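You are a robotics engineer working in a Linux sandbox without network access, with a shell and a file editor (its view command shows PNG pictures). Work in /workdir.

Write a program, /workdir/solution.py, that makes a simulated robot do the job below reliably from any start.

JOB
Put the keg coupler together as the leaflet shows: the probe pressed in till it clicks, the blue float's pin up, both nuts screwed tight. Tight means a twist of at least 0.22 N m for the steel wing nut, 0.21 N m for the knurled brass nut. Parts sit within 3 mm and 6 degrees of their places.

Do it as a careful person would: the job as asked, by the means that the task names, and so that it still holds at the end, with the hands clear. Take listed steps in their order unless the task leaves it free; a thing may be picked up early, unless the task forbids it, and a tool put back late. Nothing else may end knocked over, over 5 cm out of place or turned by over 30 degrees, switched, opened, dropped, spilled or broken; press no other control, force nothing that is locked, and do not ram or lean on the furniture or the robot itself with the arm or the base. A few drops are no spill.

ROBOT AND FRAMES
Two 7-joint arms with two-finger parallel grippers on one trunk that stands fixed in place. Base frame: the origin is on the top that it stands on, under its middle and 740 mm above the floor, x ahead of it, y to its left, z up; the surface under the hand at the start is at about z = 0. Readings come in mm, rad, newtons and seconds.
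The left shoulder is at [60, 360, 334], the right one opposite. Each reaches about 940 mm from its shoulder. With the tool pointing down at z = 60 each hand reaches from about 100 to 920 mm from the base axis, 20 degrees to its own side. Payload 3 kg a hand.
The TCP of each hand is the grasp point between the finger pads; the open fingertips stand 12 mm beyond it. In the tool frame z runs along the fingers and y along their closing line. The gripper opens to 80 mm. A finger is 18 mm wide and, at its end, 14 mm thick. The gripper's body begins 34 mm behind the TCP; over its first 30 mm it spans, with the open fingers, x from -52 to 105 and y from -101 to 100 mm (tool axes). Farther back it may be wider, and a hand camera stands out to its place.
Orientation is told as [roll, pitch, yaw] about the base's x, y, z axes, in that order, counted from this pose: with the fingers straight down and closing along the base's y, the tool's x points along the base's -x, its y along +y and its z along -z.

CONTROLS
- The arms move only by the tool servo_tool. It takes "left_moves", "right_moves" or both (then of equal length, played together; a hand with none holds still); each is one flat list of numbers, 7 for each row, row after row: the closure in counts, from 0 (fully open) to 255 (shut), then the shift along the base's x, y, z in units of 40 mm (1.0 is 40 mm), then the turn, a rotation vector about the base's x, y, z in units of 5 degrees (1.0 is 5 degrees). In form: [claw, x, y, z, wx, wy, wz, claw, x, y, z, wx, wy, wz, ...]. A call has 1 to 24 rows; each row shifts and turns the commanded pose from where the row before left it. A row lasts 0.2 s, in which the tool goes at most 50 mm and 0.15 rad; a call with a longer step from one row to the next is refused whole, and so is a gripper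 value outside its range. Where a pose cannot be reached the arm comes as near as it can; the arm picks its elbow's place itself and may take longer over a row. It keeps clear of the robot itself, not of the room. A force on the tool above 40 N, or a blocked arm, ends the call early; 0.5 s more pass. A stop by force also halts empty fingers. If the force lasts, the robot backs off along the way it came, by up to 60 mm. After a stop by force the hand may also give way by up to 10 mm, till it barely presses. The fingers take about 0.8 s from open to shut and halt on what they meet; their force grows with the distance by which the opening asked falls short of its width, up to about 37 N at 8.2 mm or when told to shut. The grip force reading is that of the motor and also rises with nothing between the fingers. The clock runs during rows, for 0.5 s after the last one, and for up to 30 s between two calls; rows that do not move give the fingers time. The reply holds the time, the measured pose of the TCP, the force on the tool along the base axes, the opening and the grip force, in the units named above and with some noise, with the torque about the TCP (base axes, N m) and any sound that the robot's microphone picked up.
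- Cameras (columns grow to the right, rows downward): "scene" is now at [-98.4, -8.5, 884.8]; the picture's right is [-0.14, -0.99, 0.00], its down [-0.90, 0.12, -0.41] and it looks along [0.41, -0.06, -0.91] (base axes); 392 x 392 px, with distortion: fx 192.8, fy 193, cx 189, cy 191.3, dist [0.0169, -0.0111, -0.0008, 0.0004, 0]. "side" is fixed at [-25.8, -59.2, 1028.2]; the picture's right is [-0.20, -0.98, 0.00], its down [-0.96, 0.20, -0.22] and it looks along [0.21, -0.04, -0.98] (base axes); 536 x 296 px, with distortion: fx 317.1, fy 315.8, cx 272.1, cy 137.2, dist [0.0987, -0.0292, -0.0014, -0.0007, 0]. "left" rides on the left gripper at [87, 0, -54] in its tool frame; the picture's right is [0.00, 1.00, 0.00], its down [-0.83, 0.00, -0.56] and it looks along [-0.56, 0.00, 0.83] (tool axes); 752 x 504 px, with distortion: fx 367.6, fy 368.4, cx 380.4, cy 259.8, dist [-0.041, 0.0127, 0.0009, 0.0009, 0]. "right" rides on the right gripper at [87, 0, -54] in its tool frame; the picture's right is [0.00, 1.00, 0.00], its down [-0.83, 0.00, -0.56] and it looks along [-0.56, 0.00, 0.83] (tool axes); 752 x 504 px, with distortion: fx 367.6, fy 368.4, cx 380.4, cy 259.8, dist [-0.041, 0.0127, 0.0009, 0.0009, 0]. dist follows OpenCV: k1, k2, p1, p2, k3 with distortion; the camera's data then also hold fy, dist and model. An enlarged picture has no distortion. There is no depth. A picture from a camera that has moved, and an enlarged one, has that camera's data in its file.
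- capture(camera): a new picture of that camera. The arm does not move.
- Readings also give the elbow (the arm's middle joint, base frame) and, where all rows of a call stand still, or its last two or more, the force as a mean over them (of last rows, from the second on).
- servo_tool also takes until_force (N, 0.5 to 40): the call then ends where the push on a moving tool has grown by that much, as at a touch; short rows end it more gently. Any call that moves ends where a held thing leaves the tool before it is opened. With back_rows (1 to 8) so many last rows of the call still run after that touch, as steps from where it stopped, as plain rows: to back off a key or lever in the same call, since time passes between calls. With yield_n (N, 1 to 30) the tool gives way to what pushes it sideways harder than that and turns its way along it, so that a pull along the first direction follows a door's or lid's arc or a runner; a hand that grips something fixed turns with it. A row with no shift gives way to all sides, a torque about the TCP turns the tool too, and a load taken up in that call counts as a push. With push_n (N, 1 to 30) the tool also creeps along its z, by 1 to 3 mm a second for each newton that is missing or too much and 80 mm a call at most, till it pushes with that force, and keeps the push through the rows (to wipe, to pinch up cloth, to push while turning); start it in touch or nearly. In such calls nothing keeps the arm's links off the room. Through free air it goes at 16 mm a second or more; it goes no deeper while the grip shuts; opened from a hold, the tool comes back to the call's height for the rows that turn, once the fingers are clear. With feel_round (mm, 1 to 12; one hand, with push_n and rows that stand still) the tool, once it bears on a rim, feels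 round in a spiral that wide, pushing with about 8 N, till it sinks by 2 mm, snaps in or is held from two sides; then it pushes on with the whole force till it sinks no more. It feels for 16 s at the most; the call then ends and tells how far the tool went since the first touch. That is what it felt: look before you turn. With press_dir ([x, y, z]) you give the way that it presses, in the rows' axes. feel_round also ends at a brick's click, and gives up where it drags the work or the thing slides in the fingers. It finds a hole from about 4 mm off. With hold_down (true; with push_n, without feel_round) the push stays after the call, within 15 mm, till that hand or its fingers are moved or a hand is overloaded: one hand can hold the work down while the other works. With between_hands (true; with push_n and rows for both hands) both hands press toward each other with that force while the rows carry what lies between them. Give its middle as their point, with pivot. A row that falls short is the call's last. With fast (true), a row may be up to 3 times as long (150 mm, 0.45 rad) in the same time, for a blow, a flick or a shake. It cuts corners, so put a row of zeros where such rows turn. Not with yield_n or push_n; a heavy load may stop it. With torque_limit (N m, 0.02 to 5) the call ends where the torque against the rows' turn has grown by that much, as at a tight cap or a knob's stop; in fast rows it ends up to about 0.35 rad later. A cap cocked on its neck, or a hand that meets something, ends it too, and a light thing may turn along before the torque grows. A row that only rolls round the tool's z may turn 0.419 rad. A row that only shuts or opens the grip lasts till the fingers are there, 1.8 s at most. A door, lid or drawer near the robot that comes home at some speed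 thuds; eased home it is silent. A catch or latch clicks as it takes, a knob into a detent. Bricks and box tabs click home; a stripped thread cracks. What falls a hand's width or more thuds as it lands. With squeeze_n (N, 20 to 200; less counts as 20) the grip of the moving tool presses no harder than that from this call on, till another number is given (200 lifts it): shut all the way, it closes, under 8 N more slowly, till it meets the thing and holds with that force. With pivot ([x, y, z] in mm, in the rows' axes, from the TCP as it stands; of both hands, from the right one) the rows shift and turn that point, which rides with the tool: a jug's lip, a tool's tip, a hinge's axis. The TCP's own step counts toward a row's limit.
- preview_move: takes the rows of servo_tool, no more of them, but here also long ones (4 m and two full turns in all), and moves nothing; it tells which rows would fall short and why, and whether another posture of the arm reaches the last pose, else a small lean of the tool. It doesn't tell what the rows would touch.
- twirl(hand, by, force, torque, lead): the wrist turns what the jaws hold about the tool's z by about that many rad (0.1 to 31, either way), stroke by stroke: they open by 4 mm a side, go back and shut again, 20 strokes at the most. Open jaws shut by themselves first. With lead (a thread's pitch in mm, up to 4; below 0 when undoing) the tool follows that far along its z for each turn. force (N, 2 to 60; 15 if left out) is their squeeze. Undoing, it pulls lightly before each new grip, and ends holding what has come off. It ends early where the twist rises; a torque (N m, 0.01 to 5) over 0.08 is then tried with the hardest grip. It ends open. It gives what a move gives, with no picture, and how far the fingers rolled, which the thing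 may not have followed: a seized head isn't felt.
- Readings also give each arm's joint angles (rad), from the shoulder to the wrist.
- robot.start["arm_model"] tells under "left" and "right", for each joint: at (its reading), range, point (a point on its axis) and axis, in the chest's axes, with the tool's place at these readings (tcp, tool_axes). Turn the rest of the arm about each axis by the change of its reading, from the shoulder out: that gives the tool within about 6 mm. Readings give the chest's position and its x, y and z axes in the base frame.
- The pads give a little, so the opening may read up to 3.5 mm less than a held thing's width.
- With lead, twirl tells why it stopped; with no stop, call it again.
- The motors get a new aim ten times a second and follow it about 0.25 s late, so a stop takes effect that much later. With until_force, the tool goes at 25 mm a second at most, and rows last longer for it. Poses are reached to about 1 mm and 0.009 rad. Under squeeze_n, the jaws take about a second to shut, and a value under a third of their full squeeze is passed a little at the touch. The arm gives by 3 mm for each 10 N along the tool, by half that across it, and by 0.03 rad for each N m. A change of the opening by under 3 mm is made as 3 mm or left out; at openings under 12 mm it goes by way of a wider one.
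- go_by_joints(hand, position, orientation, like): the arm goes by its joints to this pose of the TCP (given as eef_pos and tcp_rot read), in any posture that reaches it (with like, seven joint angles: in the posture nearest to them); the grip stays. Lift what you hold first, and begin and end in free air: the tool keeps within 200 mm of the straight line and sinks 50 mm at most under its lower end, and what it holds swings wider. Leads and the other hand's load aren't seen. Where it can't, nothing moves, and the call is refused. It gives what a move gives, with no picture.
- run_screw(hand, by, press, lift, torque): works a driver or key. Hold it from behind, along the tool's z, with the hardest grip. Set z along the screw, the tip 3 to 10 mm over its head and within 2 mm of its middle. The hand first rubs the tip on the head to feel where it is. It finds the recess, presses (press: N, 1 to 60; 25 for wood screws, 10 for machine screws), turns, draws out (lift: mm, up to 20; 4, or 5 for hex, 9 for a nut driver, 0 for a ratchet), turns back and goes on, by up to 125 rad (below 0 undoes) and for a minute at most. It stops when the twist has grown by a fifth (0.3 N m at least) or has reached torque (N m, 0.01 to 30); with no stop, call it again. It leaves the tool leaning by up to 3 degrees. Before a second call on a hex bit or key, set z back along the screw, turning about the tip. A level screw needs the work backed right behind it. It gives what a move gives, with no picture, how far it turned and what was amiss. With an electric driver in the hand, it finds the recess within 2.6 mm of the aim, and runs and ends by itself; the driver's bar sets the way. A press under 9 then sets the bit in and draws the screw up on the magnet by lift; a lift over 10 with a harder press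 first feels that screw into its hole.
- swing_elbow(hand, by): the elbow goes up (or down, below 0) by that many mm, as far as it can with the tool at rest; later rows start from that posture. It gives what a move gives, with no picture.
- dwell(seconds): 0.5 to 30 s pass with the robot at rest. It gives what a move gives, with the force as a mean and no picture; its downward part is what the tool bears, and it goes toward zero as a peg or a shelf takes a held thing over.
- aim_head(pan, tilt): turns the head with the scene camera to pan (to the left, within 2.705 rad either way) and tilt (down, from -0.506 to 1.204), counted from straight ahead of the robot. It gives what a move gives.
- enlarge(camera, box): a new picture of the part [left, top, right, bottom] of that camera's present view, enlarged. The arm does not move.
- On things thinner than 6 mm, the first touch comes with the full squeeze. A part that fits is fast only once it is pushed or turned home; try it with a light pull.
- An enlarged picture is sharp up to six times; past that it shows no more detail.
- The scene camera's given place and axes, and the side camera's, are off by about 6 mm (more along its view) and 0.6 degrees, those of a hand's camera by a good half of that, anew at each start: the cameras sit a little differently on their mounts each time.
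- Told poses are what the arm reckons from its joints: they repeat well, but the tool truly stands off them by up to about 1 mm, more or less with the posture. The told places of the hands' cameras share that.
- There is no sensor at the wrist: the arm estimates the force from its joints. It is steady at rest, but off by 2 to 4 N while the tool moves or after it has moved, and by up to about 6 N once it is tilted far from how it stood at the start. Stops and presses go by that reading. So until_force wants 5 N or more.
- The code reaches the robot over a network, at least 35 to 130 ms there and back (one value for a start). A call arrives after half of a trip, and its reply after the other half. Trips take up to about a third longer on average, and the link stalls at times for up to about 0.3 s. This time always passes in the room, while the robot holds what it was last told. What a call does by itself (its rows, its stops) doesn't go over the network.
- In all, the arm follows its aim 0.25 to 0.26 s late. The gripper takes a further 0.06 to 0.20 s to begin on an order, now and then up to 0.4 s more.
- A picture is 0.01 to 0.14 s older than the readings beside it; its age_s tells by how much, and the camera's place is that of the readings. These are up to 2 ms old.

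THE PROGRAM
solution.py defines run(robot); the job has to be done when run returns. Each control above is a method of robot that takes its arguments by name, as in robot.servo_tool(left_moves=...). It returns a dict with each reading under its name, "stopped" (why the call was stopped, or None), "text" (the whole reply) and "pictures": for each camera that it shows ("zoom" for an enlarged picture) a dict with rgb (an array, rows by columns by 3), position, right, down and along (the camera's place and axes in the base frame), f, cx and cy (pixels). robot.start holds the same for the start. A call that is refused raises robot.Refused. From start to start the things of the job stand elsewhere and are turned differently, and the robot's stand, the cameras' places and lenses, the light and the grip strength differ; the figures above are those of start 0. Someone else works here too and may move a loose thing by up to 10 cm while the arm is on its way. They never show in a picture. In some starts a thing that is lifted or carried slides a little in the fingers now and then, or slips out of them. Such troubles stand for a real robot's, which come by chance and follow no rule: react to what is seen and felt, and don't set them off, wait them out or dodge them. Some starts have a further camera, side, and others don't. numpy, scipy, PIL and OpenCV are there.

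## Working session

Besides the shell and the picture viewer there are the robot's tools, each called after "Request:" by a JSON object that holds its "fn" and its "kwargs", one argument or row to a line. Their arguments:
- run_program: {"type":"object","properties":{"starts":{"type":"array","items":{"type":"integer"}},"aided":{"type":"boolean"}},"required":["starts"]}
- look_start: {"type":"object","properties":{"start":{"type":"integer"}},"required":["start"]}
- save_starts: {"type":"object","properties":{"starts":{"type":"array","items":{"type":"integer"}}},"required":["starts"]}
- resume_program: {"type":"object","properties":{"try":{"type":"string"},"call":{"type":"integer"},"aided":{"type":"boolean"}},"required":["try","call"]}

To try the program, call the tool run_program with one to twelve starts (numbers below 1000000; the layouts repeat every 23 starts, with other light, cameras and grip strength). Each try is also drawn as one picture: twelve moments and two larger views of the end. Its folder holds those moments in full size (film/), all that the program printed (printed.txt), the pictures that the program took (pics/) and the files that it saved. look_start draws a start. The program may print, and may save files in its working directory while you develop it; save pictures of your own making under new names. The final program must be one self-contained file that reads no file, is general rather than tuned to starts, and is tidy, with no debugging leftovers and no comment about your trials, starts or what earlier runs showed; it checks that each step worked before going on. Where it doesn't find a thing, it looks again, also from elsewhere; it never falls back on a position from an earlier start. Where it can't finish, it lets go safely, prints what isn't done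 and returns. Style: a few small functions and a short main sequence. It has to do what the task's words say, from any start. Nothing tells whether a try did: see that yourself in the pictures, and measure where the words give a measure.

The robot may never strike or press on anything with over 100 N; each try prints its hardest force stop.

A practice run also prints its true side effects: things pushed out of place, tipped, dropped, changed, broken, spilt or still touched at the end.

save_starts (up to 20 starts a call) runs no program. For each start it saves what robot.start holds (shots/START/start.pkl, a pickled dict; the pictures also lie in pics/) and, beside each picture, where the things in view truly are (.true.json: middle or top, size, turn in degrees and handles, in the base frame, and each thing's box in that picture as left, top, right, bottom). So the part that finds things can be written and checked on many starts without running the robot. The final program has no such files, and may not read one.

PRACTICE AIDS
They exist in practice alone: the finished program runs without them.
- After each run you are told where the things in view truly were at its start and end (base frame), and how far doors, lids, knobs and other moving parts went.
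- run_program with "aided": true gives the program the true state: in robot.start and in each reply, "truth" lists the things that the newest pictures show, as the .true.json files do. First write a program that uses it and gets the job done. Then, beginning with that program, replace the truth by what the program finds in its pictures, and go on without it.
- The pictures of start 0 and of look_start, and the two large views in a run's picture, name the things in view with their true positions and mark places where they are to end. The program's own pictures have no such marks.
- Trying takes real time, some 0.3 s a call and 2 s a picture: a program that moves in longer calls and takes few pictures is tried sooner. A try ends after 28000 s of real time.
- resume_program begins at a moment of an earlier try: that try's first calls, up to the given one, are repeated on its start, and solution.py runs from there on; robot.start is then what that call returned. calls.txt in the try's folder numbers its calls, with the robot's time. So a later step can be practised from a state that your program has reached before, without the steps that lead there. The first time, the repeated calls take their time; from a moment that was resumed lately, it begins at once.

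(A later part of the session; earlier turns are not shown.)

```bash
cd /workdir/dev; ls; wc -l p*.py; cat mk; ls /workdir
```

```text
ba.py
ba2.py
base.py
e_all.py
e_bal.py
e_brass.py
e_conf.py
e_find.py
e_fix.py
e_grip.py
e_low.py
e_plan.py
e_push.py
e_push2.py
e_rank.py
e_route.py
e_route0.py
e_score.py
e_sits.py
e_tight.py
ed.py
fing.py
lib0.py
logs.py
meas.py
meas2.py
meas3.py
mk
mkdata.py
mont.py
old
p1.py
p2.py
p2_old.py
p2b.py
p2b_old.py
p3.py
p3_old.py
p4.py
p5.py
par
refine.py
res
sc
show.py
sim.py
state.py
t1.py
tw
x1.py
x_log.py
x_res.py
x_survey.py
x_t1.py
   93 p1.py
  251 p2.py
  195 p2_old.py
  113 p2b.py
   45 p2b_old.py
  281 p3.py
  177 p3_old.py
  301 p4.py
  297 p5.py
 1753 total
#!/bin/sh
cd /workdir/dev; cat p1.py p2.py p2b.py p3.py p4.py p5.py "$@" > /workdir/solution.py; python3 -m pyflakes /workdir/solution.py 2>/dev/null; python3 -m py_compile /workdir/solution.py
__pycache__
data
dev
pics
runs
shots
solution.py
start0
```

```bash
cd /workdir/dev; cat p4.py
```

```text
# ---------------------------------------------------------------- the bench

Way = namedtuple("Way", "cost tools width thickness turn proper", defaults=(0, 0, True))
OUTLOOKS = (40, 150, 60), (300, 300, 34), (430, 140, 25)    # the point looked at, and the hand's pitch
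KNOWN, FAINT, CLEAR = 0.24, 0.3, 0.42                       # scores that confirm a part, hint at it, and find it
LEAN_COST = [-1, -0.6, -0.05, 0.05, 0.95, 1], [40, 14, 10, 3, 2, 0]    # by the cosine of the angle between fingers and part


def aimed(point, distance, rotation):
    """The tool pose from which the camera looks at a point."""
    camera = pose(rotation=rotation) @ CAMERA_MOUNT
    return pose(point - camera[:3, 2] * distance - camera[:3, 3], rotation)


class Bench:
    """Both hands, and where the things are."""

    def __init__(self, robot):
        self.robot, self.hands = robot, [Hand(robot, "left"), Hand(robot, "right")]
        self.places, self.delivered, self.fitted, self.clicked = {}, set(), set(), False
        self.way, self.failed, self.mistaken = None, [], []
        self.offsets = cycle([(0, 0), (70, -30), (-60, 60), (80, 80), (-60, -30)])

    def other(self, hand):
        return self.hands[hand is self.hands[0]]

    def things(self, *without):
        return np.vstack([MAST, *(shape.solid(T) for shape, T in self.places.items() if shape not in without)])

    def plan(self, hands, ways, *without):
        """Of these ways the best that one of the hands can go: the cost, hand, way and first posture."""
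        things, ways, best = self.things(*without), sorted(ways, key=lambda way: way.cost), (np.inf, None, None, None)
        fixed = np.vstack([things, *(hand.foot for hand in self.hands)])
        for batch in (ways[k:k + 40] for k in range(0, len(ways), 40)):
            batch = [way for way in batch if way.cost + 4 < best[0] and hand_gaps(way.tools[-1:], way.width, fixed) > 0.5]
            for hand in hands if batch else ():
                tools, room = np.array([way.tools for way in batch]), np.vstack([things, self.other(hand).body(PARKED)])
                gaps = np.array([hand_gaps(way.tools, way.width, np.vstack([room, hand.foot])) for way in batch])
                first, costs = hand.postures(tools[:, 0], room)
                q = first
                costs += [way.cost for way in batch] + np.maximum(25 - gaps[:, 0], 0) / 5
                costs += np.interp(gaps.min(1), [0.5, 1, 3, 6, 15], [99, 12, 5, 2, 0])
                for failed in self.failed:
                    costs += 6 * np.exp(-(((tools[:, -1] - failed) * [3, 3, 3, 0.05]) ** 2).sum((1, 2)))
                for later in tools[:, 1:].transpose(1, 0, 2, 3):
                    q, reached = hand.chain.inverse(later, q, 10)
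                    costs += np.where(reached & (hand.chain.link_gaps(q, room) > 3), hand.chain.strain(q) / 4, np.inf)
                if costs.min() < min(best[0], 99):
                    best = costs.min(), hand, batch[costs.argmin()], first[costs.argmin()]
        return best

    def go(self, hand, target, posture=None):
        balls = np.vstack([self.things(), self.other(hand).body(self.other(hand).q)])
        if posture is None:
            (posture,), (cost,) = hand.postures(target[None], balls)
            if cost == np.inf:
                raise Trouble("the %s arm has no posture for a pose" % hand.name)
        hand.travel(target, posture, balls)

    def park(self, hand):
        if np.abs(hand.q - PARKED).max() > 0.15:
            self.go(hand, hand.chain.forward(PARKED[None])[0][0], PARKED)

    def approach(self, plan):
        """Brings the planned hand to the beginning of its way."""
        _, hand, way, posture = plan
        if hand is None:
            raise Trouble("there is no room for a hand")
        self.way = way
        self.park(self.other(hand))
        if hand.part is None:
            hand.open(way.width)
        self.go(hand, way.tools[0], posture)
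        hand.servo(way.tools[0], rests=1)
        return hand, way

    def prepare(self):
        for hand in self.hands:
            x, y, z = hand.tool[:3, 3]
            if x > 500 and y * hand.side > 50:
                hand.servo(shifted(hand.tool, [0, 70 * hand.side, max(0, 340 - z)]))
            hand.servo(pose([330, hand.tool[1, 3], 370], pointing(0)), step=45)

    def look_from(self, x, y, pitch):
        """A view from each hand of its own side of the table."""
        for hand in self.hands:
            self.go(hand, aimed([x, y * hand.side, 0], 420, pointing(0, pitch)))
            if hand.mount is CAMERA_MOUNT:
                hand.calibrate()
        if any(hand.mount is CAMERA_MOUNT for hand in self.hands):
            raise Trouble("a camera does not show its fingers clearly")
        return [hand.look() for hand in self.hands]

    def survey(self, wanted):
        """Finds what is missing, from another place each time; for the wanted part it also looks further out."""
        x, y = next(self.offsets)
        for hand in sorted(self.hands, key=lambda hand: hand.side * hand.tool[1, 3]):
            hand.open(80)
            self.go(hand, pose([330, (170 + y) * hand.side, 370], pointing(0)))
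        pictures = [(hand, hand.tool, hand.picture()) for hand in self.hands]
        views = self.look_from(260 + x, 150 + y, 34)
        views[:0] = [View(picture, tool @ hand.mount, [apply(tool, cover) for cover in finger_covers(80)])
                     for hand, tool, picture in pictures]
        self.find_fixtures(Overview(views, (-20, -430), (620, 400), 2.5))
        overview = Overview(views)
        scores = {part: self.find_part(part, overview, FAINT if part is wanted else CLEAR)
                  for part in PARTS if part not in self.places and part not in self.fitted or part is wanted}
        for outlook in OUTLOOKS:
            if scores[wanted] < CLEAR:
                scores[wanted] = self.find_part(wanted, Overview(self.look_from(*outlook)), scores[wanted])
        if BORE not in self.places:
            self.find_sockets()
        if wanted not in self.places:
            raise Trouble("it is nowhere to be seen")

    def find_fixtures(self, overview):
        def settle(shape, guesses):
            self.places[shape] = best_fit(shape, guesses, overview.views, np.diag([5, 5, 0.5, 0, 0, 0.1]), 4)[0]

        def rests(yaws, x=0):
            return [pose([x, 0, 0], turn(UP, yaw)) for yaw in yaws]

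        behind = lattice(np.arange(-150, 151, 7), np.arange(-400, 401, 7), [0])
        settle(LEAFLET, search(LEAFLET, rests(range(-24, 25, 2), 560), behind, overview.views[:2], 7)[:8])
        if COUPLER not in self.places:
            settle(POST, search(POST, rests([0], 560), behind, overview.views[:2], 7))
            settle(COUPLER, overview.guesses(COUPLER, rests(range(0, 360, 4)), 5))
        free = True
        for holder in HOLDERS:
            settle(holder, overview.guesses(holder, rests(range(0, 180, 4)), 5, free))
            free = overview.outside(self.places[holder], 95, 45)

    def guesses(self, part, overview):
        """Groups of poses at which a part may be, the likeliest group first."""
        places = self.places
        if part.socket:
            yield [places[holder] @ pose([x, 0, part.socket]) for holder in HOLDERS for x in (-50, 0, 50)]
        free = overview.outside(places[LEAFLET], 105, 215) & overview.outside(places[POST], 42, 42)
        for x, y in [(60, 86), (30, 125)] if part.colour is GREY else [(30, 30)]:
            free &= overview.outside(places[COUPLER], x, y)
        for holder in HOLDERS:
            free &= overview.outside(places[holder], 78, 28)
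        for x, y, radius in (0, 0, 65), (60, 360, 140), (60, -360, 140):
            free &= overview.away([x, y], radius)
        for other in set(PARTS) & set(places) - {part}:
            free &= overview.away(other.middle(places[other]), other.radius)
        for tilt in part.tilts:
            yield overview.guesses(part, part.resting(tilt), 4 + int(part.length / 10), free)
        rest = part.resting(part.tilts[0])[0]
        yield [places[COUPLER] @ shifted(rest, p) for p in lattice([-60, -30, 30, 60], np.arange(-75, 76, 30), [0])]

    def floor(self, point):
        """The height of what a thing rests on at this point: the coupler's plate or the table."""
        return 8.0 * (np.abs(apply(np.linalg.inv(self.places[COUPLER]), point)[:2] - [0, -4]) < [58, 80]).all()

    def find_part(self, part, overview, best):
        """Takes enlarged pictures of the likely places till one shows the part clearly; gives the best score."""
        span = 6 + part.length / 7
        for guesses in self.guesses(part, overview):
            found = [locate(part, shifted(T, self.floor(part.middle(T)) * UP), overview.views, span) for T in guesses]
            for T, _ in sorted(found, key=lambda found: -found[1])[:3]:
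                shown = [view.shows(apply(T, part.core)).mean() - np.linalg.norm(view.eye - T[:3, 3]) / 1000
                         for view in overview.views[-2:]]
                view = self.hands[np.argmax(shown)].look(part.middle(T), part.size + 4 + span)
                spot = np.r_[part.middle(T)[:2], self.floor(part.middle(T))]
                others = [shifted(part.resting(tilt)[0], spot) for tilt in part.tilts if abs(tilt - tilt_of(T)) > 10]
                for T, score in [locate(part, T, [view], span / 2), *(locate(part, T, [view], span) for T in others)]:
                    score *= 0.75 if part.colour is GREY and spot[2] else 1    # grey on the grey plate tells less
                    mistakes = sum(np.linalg.norm(part.middle(T) - point) < 20 for point in self.mistaken)
                    score = FAINT + (score - FAINT) * 0.3 ** mistakes
                    if score > best:
                        self.places[part], best = T, score
                if best > CLEAR:
                    return best
        return best

    def ways_to_take(self, part, scatter=0):
        """Ways to come down on a part and grip it; a lying part may be gripped askew, which turns it unless it is soft.

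        A wing nut that has to be turned is best taken by its wing tips; lying with one wing up, by its two faces.
        """
        T, ways = self.places[part], []
        upright = abs(T[2, 2]) > 0.95
        along = heading(T, 0 if upright else 2)
        if upright:
            grips = [*product(range(0, 360, 9), [0], part.holds)]
        elif part.round:
            grips = [*product([0, 180], [0, 15, -15] + [30, -30] * (not part.soft), part.holds)]
        else:
            grips = [*product([90, 270], [0], [(part.length / 2, part.length, 10)])]
        if not part.round and T[2, 2] < 0.95 and abs(T[2, 1]) < 0.2:
            grips += product([0, 180], [0], [(15, 57, -12)])
        for (yaw, skew, (height, thickness, cost)), pitch in product(grips, range(-60, 61, 10)):
            swing, lean, aside, back = scatter * RANDOM.uniform([-5, -5, -4, 0], [5, 5, 4, 2])
            point, skew = apply(T, height * UP), skew + swing * (not upright)
            tool = pose(point, pointing(along + yaw + skew + swing * upright, pitch + lean))
            tool = tool @ pose([aside, 0, -part.depth - back])
            rise = max(self.floor(point) + 1.5 - apply(tool, lattice([-7.5, 7.5], [0], [12]))[:, 2].min(), 0)
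            tool = shifted(tool, rise * UP)
            twist = 0 if part.soft else skew
            grip = np.linalg.inv(tool) @ turned(T, twist, point)
            cost += np.interp(-grip[2, 2], *LEAN_COST) - min(grip[0, 2], 0) * 2 + abs(pitch) / 30
            cost += abs(skew) / 6 + max(abs(skew) - 15, 0) * abs(height - part.centre[2]) / 20
            cost += (rise + abs(aside)) / 2 + back + 0.3 * RANDOM.random()
            if rise < 7 and box_gaps(hand_boxes(thickness + 4), part.solid(grip)) > 0:
                tools = [tool @ pose(-distance * UP) for distance in (55, 25, 0)]
                ways += [Way(cost + 14 / spare, tools, thickness + spare + abs(skew) / 2, thickness, twist)
                         for spare in ((7, 4) if scatter else (14, 7))]
        return ways

    def ways_to_snatch(self, part):
        """Ways to get hold of a part anyhow and bring it into the open, where there is no room for a proper grip."""
        T, ways = self.places[part], []
        samples = RANDOM.uniform([0, -75, -15, 0.1, -4, 4], [360, 75, 15, 0.9, 4, 10], (6000, 6))
        for yaw, pitch, roll, share, aside, depth in samples:
            point = apply(T, share * part.length * UP)
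            tool = pose(point, pointing(yaw, pitch) @ turn([1, 0, 0], roll)) @ pose([aside, 0, -depth])
            x, y, z, _ = part.solid(np.linalg.inv(tool) @ T).T
            low, high = (end(y[(np.abs(x) < 10) & (z < 12)], initial=0) for end in (np.min, np.max))
            tips = apply(tool, lattice([-7.5, 7.5], [low - 18, high + 18], [12]))
            tool, width = tool @ pose([0, (low + high) / 2, 0]), high - low + 6
            grip = np.linalg.inv(tool) @ T
            if tips[:, 2].min() > self.floor(point) + 1 and width < 80 and box_gaps(hand_boxes(width), part.solid(grip)) > 1:
                cost = 40 + abs(pitch) / 30 + abs(roll) / 5 + abs(aside) / 2 + depth / 2 + abs(share - 0.5) * part.length / 10
                cost += 10 * abs(grip[1, 2]) * np.hypot(grip[0, 2], grip[2, 2])
                tools = [tool @ pose(-distance * UP) for distance in (55, 25, 0)]
                ways.append(Way(cost, tools, width, min(high - low, 2 * part.radius), proper=False))
        return ways

    def plan_to_take(self, part):
        plans = [self.plan(self.hands, self.ways_to_take(part), part)]
        if plans[0][0] > 13:
            plans.append(self.plan(self.hands, [way for _ in range(8) for way in self.ways_to_take(part, 1)], part))
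        if all(plan[0] > 50 for plan in plans):
            plans.append(self.plan(self.hands, self.ways_to_snatch(part), part))
        return min(plans, key=lambda plan: plan[0])

    def ways_to_put(self, hand, seat):
        """Ways to lower the held part into its seat as far as the fingers allow, if that is far enough to guide it."""
        part, base = hand.part, SEATS[hand.part].base
        tools = [seat @ pose(rotation=turn(UP, yaw)) @ np.linalg.inv(hand.grip) for yaw in range(0, 360, 10)]
        entry, balls = self.places[base][2, 3] + base.length - seat[2, 3], base.solid(self.places[base])
        for short in np.arange(0, max(entry - part.length / 5, 4), 0.5):
            if hand_gaps([shifted(tools[0], short * UP)], hand.width + 2, balls) > (1.5 if part is VALVE else 0):
                rises = entry + (20 if part is PROBE else 40), (entry + short) / 2 + 6, short + 3
                return [Way(0.3 * RANDOM.random(), [shifted(tool, up * UP) for up in rises], hand.width + 10) for tool in tools]
        return []

    def ways_to_lay(self, hand):
        """Ways to let the held part go low over a free spot, as near as can be to a tilt from which it can be fitted."""
        part, things, ways = hand.part, self.things(), []
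        spots = lattice(np.arange(200, 441, 20), np.arange(-240, 241, 20), [0])
        room = (cdist(spots[:, :2], things[:, :2]) - things[:, 3]).min(1)
        far = np.linalg.norm(spots - [330, 100 * hand.side, 0], axis=1)
        spots = spots[np.argsort(far / 10 - np.minimum(room, 120))[:3]]
        body = np.vstack([corners(box) for box in hand_boxes(hand.width + 14)])
        for axis, lean in product(np.eye(3)[:2], range(-84, 85, 3)):
            tool = pose(rotation=turn(axis, lean) @ pointing(0))
            T, heights = tool @ hand.grip, apply(tool, body)[:, 2]
            lowest = min(part.bottom(T) - 0.5, heights[:48].min() + 1, heights[48:].min() - 5)
            error = min(abs(tilt_of(T) - tilt) + 2 * k for k, tilt in enumerate(part.tilts) if tilt < 180)
            error += 0 if part.round else 60 * abs(T[2, 1])
            cost, drop = error / 2 + 20 * (error > 50), part.bottom(T) - lowest
            for spot, yaw in product(spots, range(0, 360, 20) if drop < 40 else ()):
                low = pose(spot - lowest * UP, turn(UP, yaw)) @ shifted(tool, -part.middle(T) * [1, 1, 0])
                ways.append(Way(cost + drop / 4 + 0.3 * RANDOM.random(), [shifted(low, 50 * UP), low], hand.width + 14))
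        return ways

    def examine(self, hand, shape, T, margin):
        """Views of a thing from where the hand is and, where there is room, from there with the wrist turned."""
        start, balls, target = hand.tool, np.vstack([self.things(), hand.foot]), (shape.middle(T), shape.size + margin)
        views = [hand.look(*target)]
        for degrees in np.array([70, -70, 45, -45]) * -np.sign(hand.q[6] + 0.8):
            sweep = [start @ pose(rotation=turn(-UP, part * degrees)) for part in (0.3, 0.7, 1)]
            reachable = hand.chain.low[6] < hand.q[6] + np.radians(degrees) < hand.chain.high[6]
            if reachable and hand_gaps(sweep, hand.width, balls, hand.load()).min() > 8:
                hand.servo(sweep[-1], rests=1)
                views.append(hand.look(*target))
                hand.servo(start, rests=1)
                break
        return views

    def inspect(self, shape, T):
        """Views of a thing on the coupler, from an empty hand right above it."""
        above = [*T[:2, 3], max(T[2, 3] + shape.length + 35, 155)]
        hand, _ = self.approach(self.plan(self.hands, [Way(0, [pose(above, pointing(yaw))], 50) for yaw in range(0, 360, 20)]))
        return self.examine(hand, shape, T, 8)

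    def find_sockets(self):
        """Measures the coupler's two openings from near by."""
        for socket, y in ((PORT, -60), (BORE, 0)):
            guess = self.places[COUPLER] @ pose([0, y, 0])
            T, score = locate(socket, guess, self.inspect(socket, guess), 6)
            if score < 0.2:
                del self.places[COUPLER]
                raise Trouble("the coupler is not where it seemed to be")
            self.places[socket] = pose([*socket.middle(T)[:2], 0])
        x, y = self.places[BORE][:2, 3] - self.places[PORT][:2, 3]
        self.places[COUPLER] = self.places[BORE] @ pose(rotation=turn(UP, np.degrees(np.arctan2(-x, y))))
```

```bash
cd /workdir/dev; cat p5.py
```

```text
# ---------------------------------------------------------------- the job

SEATED = np.diag([1.5, 1.5, 1.5, 0.05, 0.05, 0.05])         # how far a fitted part's pose may be off
FEELERS = np.vstack([0 * UP, *(r * spokes(np.array([0, 3, 1, 4, 2, 5]) * np.pi / 3 + r) for r in (1.2, 2.3))])


class Job(Bench):
    """The steps of the assembly."""

    def seat(self, part):
        """The pose at which a part comes to rest on its base."""
        base = SEATS[part].base
        return pose([*base.crown.middle(self.places[base])[:2], SEATS[part].height])

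    def take(self, part):
        """Grips a part and lifts it; gives the hand and its way."""
        for _ in range(3):
            planned, (hand, way) = self.places[part], self.approach(self.plan_to_take(part))
            T, score = locate(part, planned, self.examine(hand, part, planned, 8), 8)
            if score < KNOWN:
                self.mistaken.append(part.middle(self.places.pop(part)))
                raise Trouble("it is not where it was")
            T = self.places[part] = spun(T, planned, 0.01 if part.round else 180)
            above, near, tool = tools = T @ np.linalg.inv(planned) @ way.tools
            if np.abs(tools - way.tools).max() < 6 and hand_gaps(tools, way.width, self.things(part)).min() > 0:
                break
        else:
            raise Trouble("its place is unclear")
        del self.places[part]
        hand.servo(near, rests=1)
        for back in (8, 0):
            if hand.servo(tool @ pose(-back * UP), step=4, rests=1, until_force=10):
                break
        if np.linalg.norm((tool - hand.tool)[:3, 3]) > 4:
            raise Trouble("something is in the way of the fingers")
        hand.open(way.thickness - 2.5 if part.soft else 0)
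        hand.part, hand.bias = part, 0
        hand.grip = np.linalg.inv(hand.tool) @ turned(T, way.turn, apply(tool, part.depth * UP))
        hand.servo(shifted(hand.tool, 5 * UP), step=5)
        hand.servo(shifted(above, 5 * UP), rests=1)
        return hand, way

    def check_grip(self, hand):
        """Measures how the part sits between the fingers now.

        One view tells distance badly: as long as the part has not slid across the view, its distance is kept.
        """
        part, before, across = hand.part, hand.tool @ hand.grip, np.arange(-8, 8.1)
        view, axes = hand.look(part.middle(before), part.size + 5), hand.tool[:3, :3].T
        if part.soft and hand.width > 1.5 * part.radius:
            squash = np.diag([1, min(hand.width / 2 / part.radius, 1), 1, 1])
            view.matrix = view.matrix @ hand.tool @ squash @ np.linalg.inv(hand.tool)
        pivot, normal = apply(hand.tool, part.depth * UP), np.cross(before[:3, 2], axes[1])
        skewed = [turned(before, skew, pivot, normal) for skew in (0, -4, 4, -8, 8)]
        starts = [turned(T, pitch, part.middle(T), axes[1]) for T in skewed for pitch in range(-24, 25, 3)]
        starts = search(part, starts, lattice(across, [0], across) @ axes, [view], 1)[:4]
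        freedom = np.diag([2, 1, 2, 0.1 if part.soft else 0.04, 0.1, 0.05]) @ np.kron(np.eye(2), axes)
        (T, score), slid = best_fit(part, skewed, [view], freedom), best_fit(part, starts, [view], freedom)
        T, score = slid if slid[1] > 1.1 * score else (T, score)
        if score < 0.18 or not hand.holds():
            raise Trouble("it is not properly in the fingers")
        ray, change = unit(part.middle(T) - view.eye), part.middle(T) - part.middle(before)
        if abs(change @ np.cross(ray, axes[1])) < 1.5:
            hand.bias = change @ ray
        hand.grip = np.linalg.inv(hand.tool) @ spun(shifted(T, -hand.bias * ray), before, 0.01 if part.round else 180)

    def let_go(self, hand, width):
        self.places[hand.part], hand.part = hand.tool @ hand.grip, None
        hand.open(width)
        hand.withdraw()

    def lay(self, hand, unseen=False):
        """Lays the held part on the table, to be gripped anew; it has to be searched for if it may not rest there."""
        part, (_, way) = hand.part, self.approach(self.plan([hand], self.ways_to_lay(hand)))
        hand.servo(way.tools[1], step=3, until_force=8)
        self.let_go(hand, way.width)
        if unseen or part.bottom(self.places[part]) > 6 or min(abs(tilt_of(self.places[part]) - part.tilts)) > 5:
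            del self.places[part]

    def put(self, hand):
        """Puts the held part in its seat; with a grip that does not allow this, it is laid down instead."""
        part, base = hand.part, SEATS[hand.part].base
        self.check_grip(hand)
        for _ in range(3):
            grip, plan = hand.grip, self.plan([hand], self.ways_to_put(hand, self.seat(part)))
            if plan[0] > 25:
                return self.lay(hand)
            self.delivered.add(part)
            _, way = self.approach(plan)
            if hand.tool[2, 2] < -0.8:
                self.check_base(hand, base)
            self.check_grip(hand)
            if np.abs(part.solid(hand.grip) - part.solid(grip)).max() < 3:
                break
        tool = spun(pose([*self.seat(part)[:2, 3], 0]), hand.tool @ hand.grip) @ np.linalg.inv(hand.grip)
        self.insert(hand, tool, self.places[base][2, 3] + base.length, (way.tools[-1] @ grip)[2, 3] - 3)
        self.let_go(hand, way.width)

    def check_base(self, hand, base):
        """Measures the base again with the hand that is going to put something on it."""
        T = self.places[base]
        T, score = best_fit(base.crown, [T], self.examine(hand, base.crown, T, 6), SEATED)
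        if score > 0.25 and np.linalg.norm(base.crown.middle(T) - base.crown.middle(self.places[base])) < 2.5:
            self.places[base] = T if base in PARTS else pose([*base.middle(T)[:2], 0])
        elif base in self.fitted:
            self.fitted.remove(base)
            raise Trouble("the %s under it has to be looked at again" % base.name)

    def insert(self, hand, tool, entry, depth):
        """Lowers the held part's foot past the entry height to the depth, feeling round where it does not go in.

        A nut follows its hose tail first and the axis of its thread later.
        """
        def at(height, aside=0):
            return shifted(tool, aside + height * UP + drift * np.interp(entry - height, [20, 30], [0, 1]))

        top, drift = entry + 2, (self.places[SEATS[hand.part].socket] - self.seat(hand.part))[:3, 3] * [1, 1, 0]
        for height in (entry + 12, entry + 6):
            hand.servo(at(height), rests=1)
        for aside in FEELERS:
            hand.servo(at(top, aside), rests=1)
            for height in np.linspace(top, depth - 1, 2 + int((top - depth) / 12))[1:]:
                if hand.servo(at(height, aside), step=1.2, until_force=10):
                    break
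            top = (hand.tool @ hand.grip)[2, 3] + 2.5
            if top < depth + 4.5:
                return
            hand.servo(shifted(hand.tool, 2.5 * UP))
        raise Trouble("it does not go in")

    def sits(self, part, height):
        """Looks whether a part sits in its place with its foot down to this height, and else where it is near by."""
        seat, crown, across = shifted(self.places[SEATS[part].socket], height * UP), part.crown, np.arange(-4, 4.1)
        T = self.places[part] = seat
        views, lowest = self.inspect(crown, seat), (SEATS[part].home or height) - height - 2.5
        if part is FLOAT:
            seen = crown.painted(seat, views) > 0.4
        else:
            T = locate(crown, seat, views, 3)[0]
            starts = [T @ pose(rotation=turn(axis, tilt)) for axis in spokes(np.arange(8) * np.pi / 4) for tilt in (1, 7, 14, 22)]
            starts = search(crown, starts, lattice(across, across, np.arange(lowest, 6.5)), views, 1)[:4]
            T, score = best_fit(crown, [T, *starts], views, SEATED, 1)
            self.places[part], seen = T, score > (KNOWN if part.radius > 12 else FAINT)    # small outlines fit by chance
        if not seen:
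            del self.places[part]
        x, y, z = crown.middle(T) - crown.middle(seat)
        return seen and np.hypot(x, y) < 2.4 and lowest < z < 2.4 and tilt_of(T) < 5

    def settled(self, part):
        """Whether a part that was brought to its seat sits in it; a soft one that lies askew gets a push."""
        seat = self.seat(part)
        if np.linalg.norm((self.places.get(part, seat) - seat)[:3, 3]) > 40:
            return False
        if self.sits(part, seat[2, 3]):
            return True
        if not (part.soft and part in self.places):
            return False
        self.push(part, 10)
        return self.sits(part, seat[2, 3])

    def mount(self, part):
        """Finds a part, puts it in its seat and sees that it is there."""
        socket, base = SEATS[part][:2]
        if base in PARTS and base not in self.fitted:
            self.mount(base)
        self.fitted.discard(part)
        for _ in range(4):
            if part in self.delivered and self.settled(part):
                return self.fitted.add(part)
            if part not in self.places or socket not in self.places:
                self.survey(part)
            try:
                hand, way = self.take(part)
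                if way.proper:
                    self.put(hand)
                else:
                    self.lay(hand, unseen=True)
            except Trouble:
                self.places.pop(part, None)
                raise
        raise Trouble("it is not in its place yet")

    def push(self, part, force):
        """Pushes down on a part with the shut fingers, and listens for a click."""
        top = np.r_[self.seat(part)[:2, 3], part.solid(self.places[part])[:, 2].max()]
        ways = [Way(0, [pose(top + up * UP, pointing(yaw)) for up in (45, 15)], 0) for yaw in range(0, 360, 20)]
        hand, way = self.approach(self.plan(self.hands, ways, part))
        hand.servo(way.tools[1], rests=1)
        hand.servo(shifted(way.tools[1], -18 * UP), step=0.8, until_force=force)
        self.clicked |= "snap" in hand.text or "click" in hand.text
        hand.withdraw()

    def press(self, part):
        """Presses a part in till it clicks, and sees that it is home."""
        if part not in self.places:
            self.mount(part)
        for force in (26, 32):
            if not self.clicked:
                self.push(part, force)
        if not self.clicked:
            raise Trouble("it does not click")
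        if not self.sits(part, SEATS[part].home):
            raise Trouble("it is not home")

    def tighten(self, nut):
        """Screws a nut down with the longest strokes that there is room for, and sees that it is home."""
        if nut not in self.places or nut not in self.fitted:
            self.mount(nut)
        socket, _, _, home = SEATS[nut]
        centre, width = self.places[socket][:3, 3] + (home + nut.length + 3.5) * UP, 44 if nut.round else 76
        ways = [Way(400 / stroke, [pose(centre + 45 * UP, pointing(yaw))] +
                    [pose(centre, pointing(yaw - share * stroke)) for share in np.linspace(0, 1, 9)], width, turn=stroke)
                for yaw in range(0, 360, 10) for stroke in ((180, 120, 90, 60, 40) if nut.round else (180,))]
        hand, way = self.approach(self.plan(self.hands, ways, nut))
        wings = heading(self.places.pop(nut), 1)
        if hand.servo(way.tools[1], step=5, until_force=10):
            raise Trouble("something is in the way of the fingers")
        self.wind(hand, way, nut, wings)
        hand.withdraw()
        if not self.sits(nut, home):
            raise Trouble("it is not home")

    def wind(self, hand, way, nut, wings):
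        """Turns a nut round by round, till after two of the rounds it has borne more than the twist asked for.

        Wings stop the fingers; on a round nut they slide, so its twist is tried apart.
        """
        def angle():
            return (heading(way.tools[1]) - heading(hand.tool) + 90) % 360 - 90

        def grip(at):
            hand.screw(-angle(), fast=True, rests=1)
            hand.servo(way.tools[1], rests=1)
            hand.screw(at, fast=True, rests=1)
            hand.open(0)
            if abs(hand.width - 2 * nut.radius) > 4:
                raise Trouble("the fingers do not sit on the hub")

        hub, proofs = 0 if nut.round else heading(way.tools[1]) - wings - 15, 0
        for _ in range(9):
            for _ in range(360 // way.turn):
                grip(0 if nut.round else (hub + 10) % 180 - 10)
                tight = "asked" in hand.screw(way.turn - angle(), torque_limit=0.7)
                hub = angle() - 15 * tight
                hand.open(way.width)
                if tight:
                    break
            if nut.round:
                grip(0)
                tight = "asked" in hand.read(self.robot.twirl(hand=hand.name, by=0.3, force=60, torque=0.23, lead=PITCH))
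                hand.open(way.width)
            proofs += tight
            if proofs == 2:
                return
        raise Trouble("it does not get tight")

    def recover(self):
        """Gets the hands empty and out of narrow places."""
        for hand in self.hands:
            hand.move(rests=2)
            if hand.part and not hand.holds():
                hand.part = None
            if not hand.part and hand.holds():
                hand.open(min(hand.width + 12, 80))
            hand.withdraw()
            if hand.part:
                self.lay(hand, unseen=hand.part.soft)

    def attempt(self, step, *parts):
        """Tries a step till it works; tells whether it did."""
        for _ in range(15):
            try:
                self.recover()
                step(*parts)
                return True
            except (Trouble, self.robot.Refused) as trouble:
                print(step.__name__, *(part.name for part in parts), "-", trouble)
                self.failed += [self.way.tools[-1]] if self.way else []
        return False

    def finish(self):
        for hand in self.hands:
            self.park(hand)


def run(robot):
    job = Job(robot)
    steps = [(job.mount, PROBE), (job.press, PROBE), (job.mount, FLOAT), (job.mount, SEAL), (job.mount, STEEL_TAIL),
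             (job.mount, WING_NUT), (job.tighten, WING_NUT), (job.mount, VALVE), (job.mount, BRASS_TAIL),
             (job.mount, BRASS_NUT), (job.tighten, BRASS_NUT)]
    job.attempt(job.prepare)
    while steps and job.attempt(*steps[0]):
        del steps[0]
    job.attempt(job.finish)
    print("Not done: " + ", ".join(step.__name__ + " " + part.name for step, part in steps) if steps else "Done.")
```

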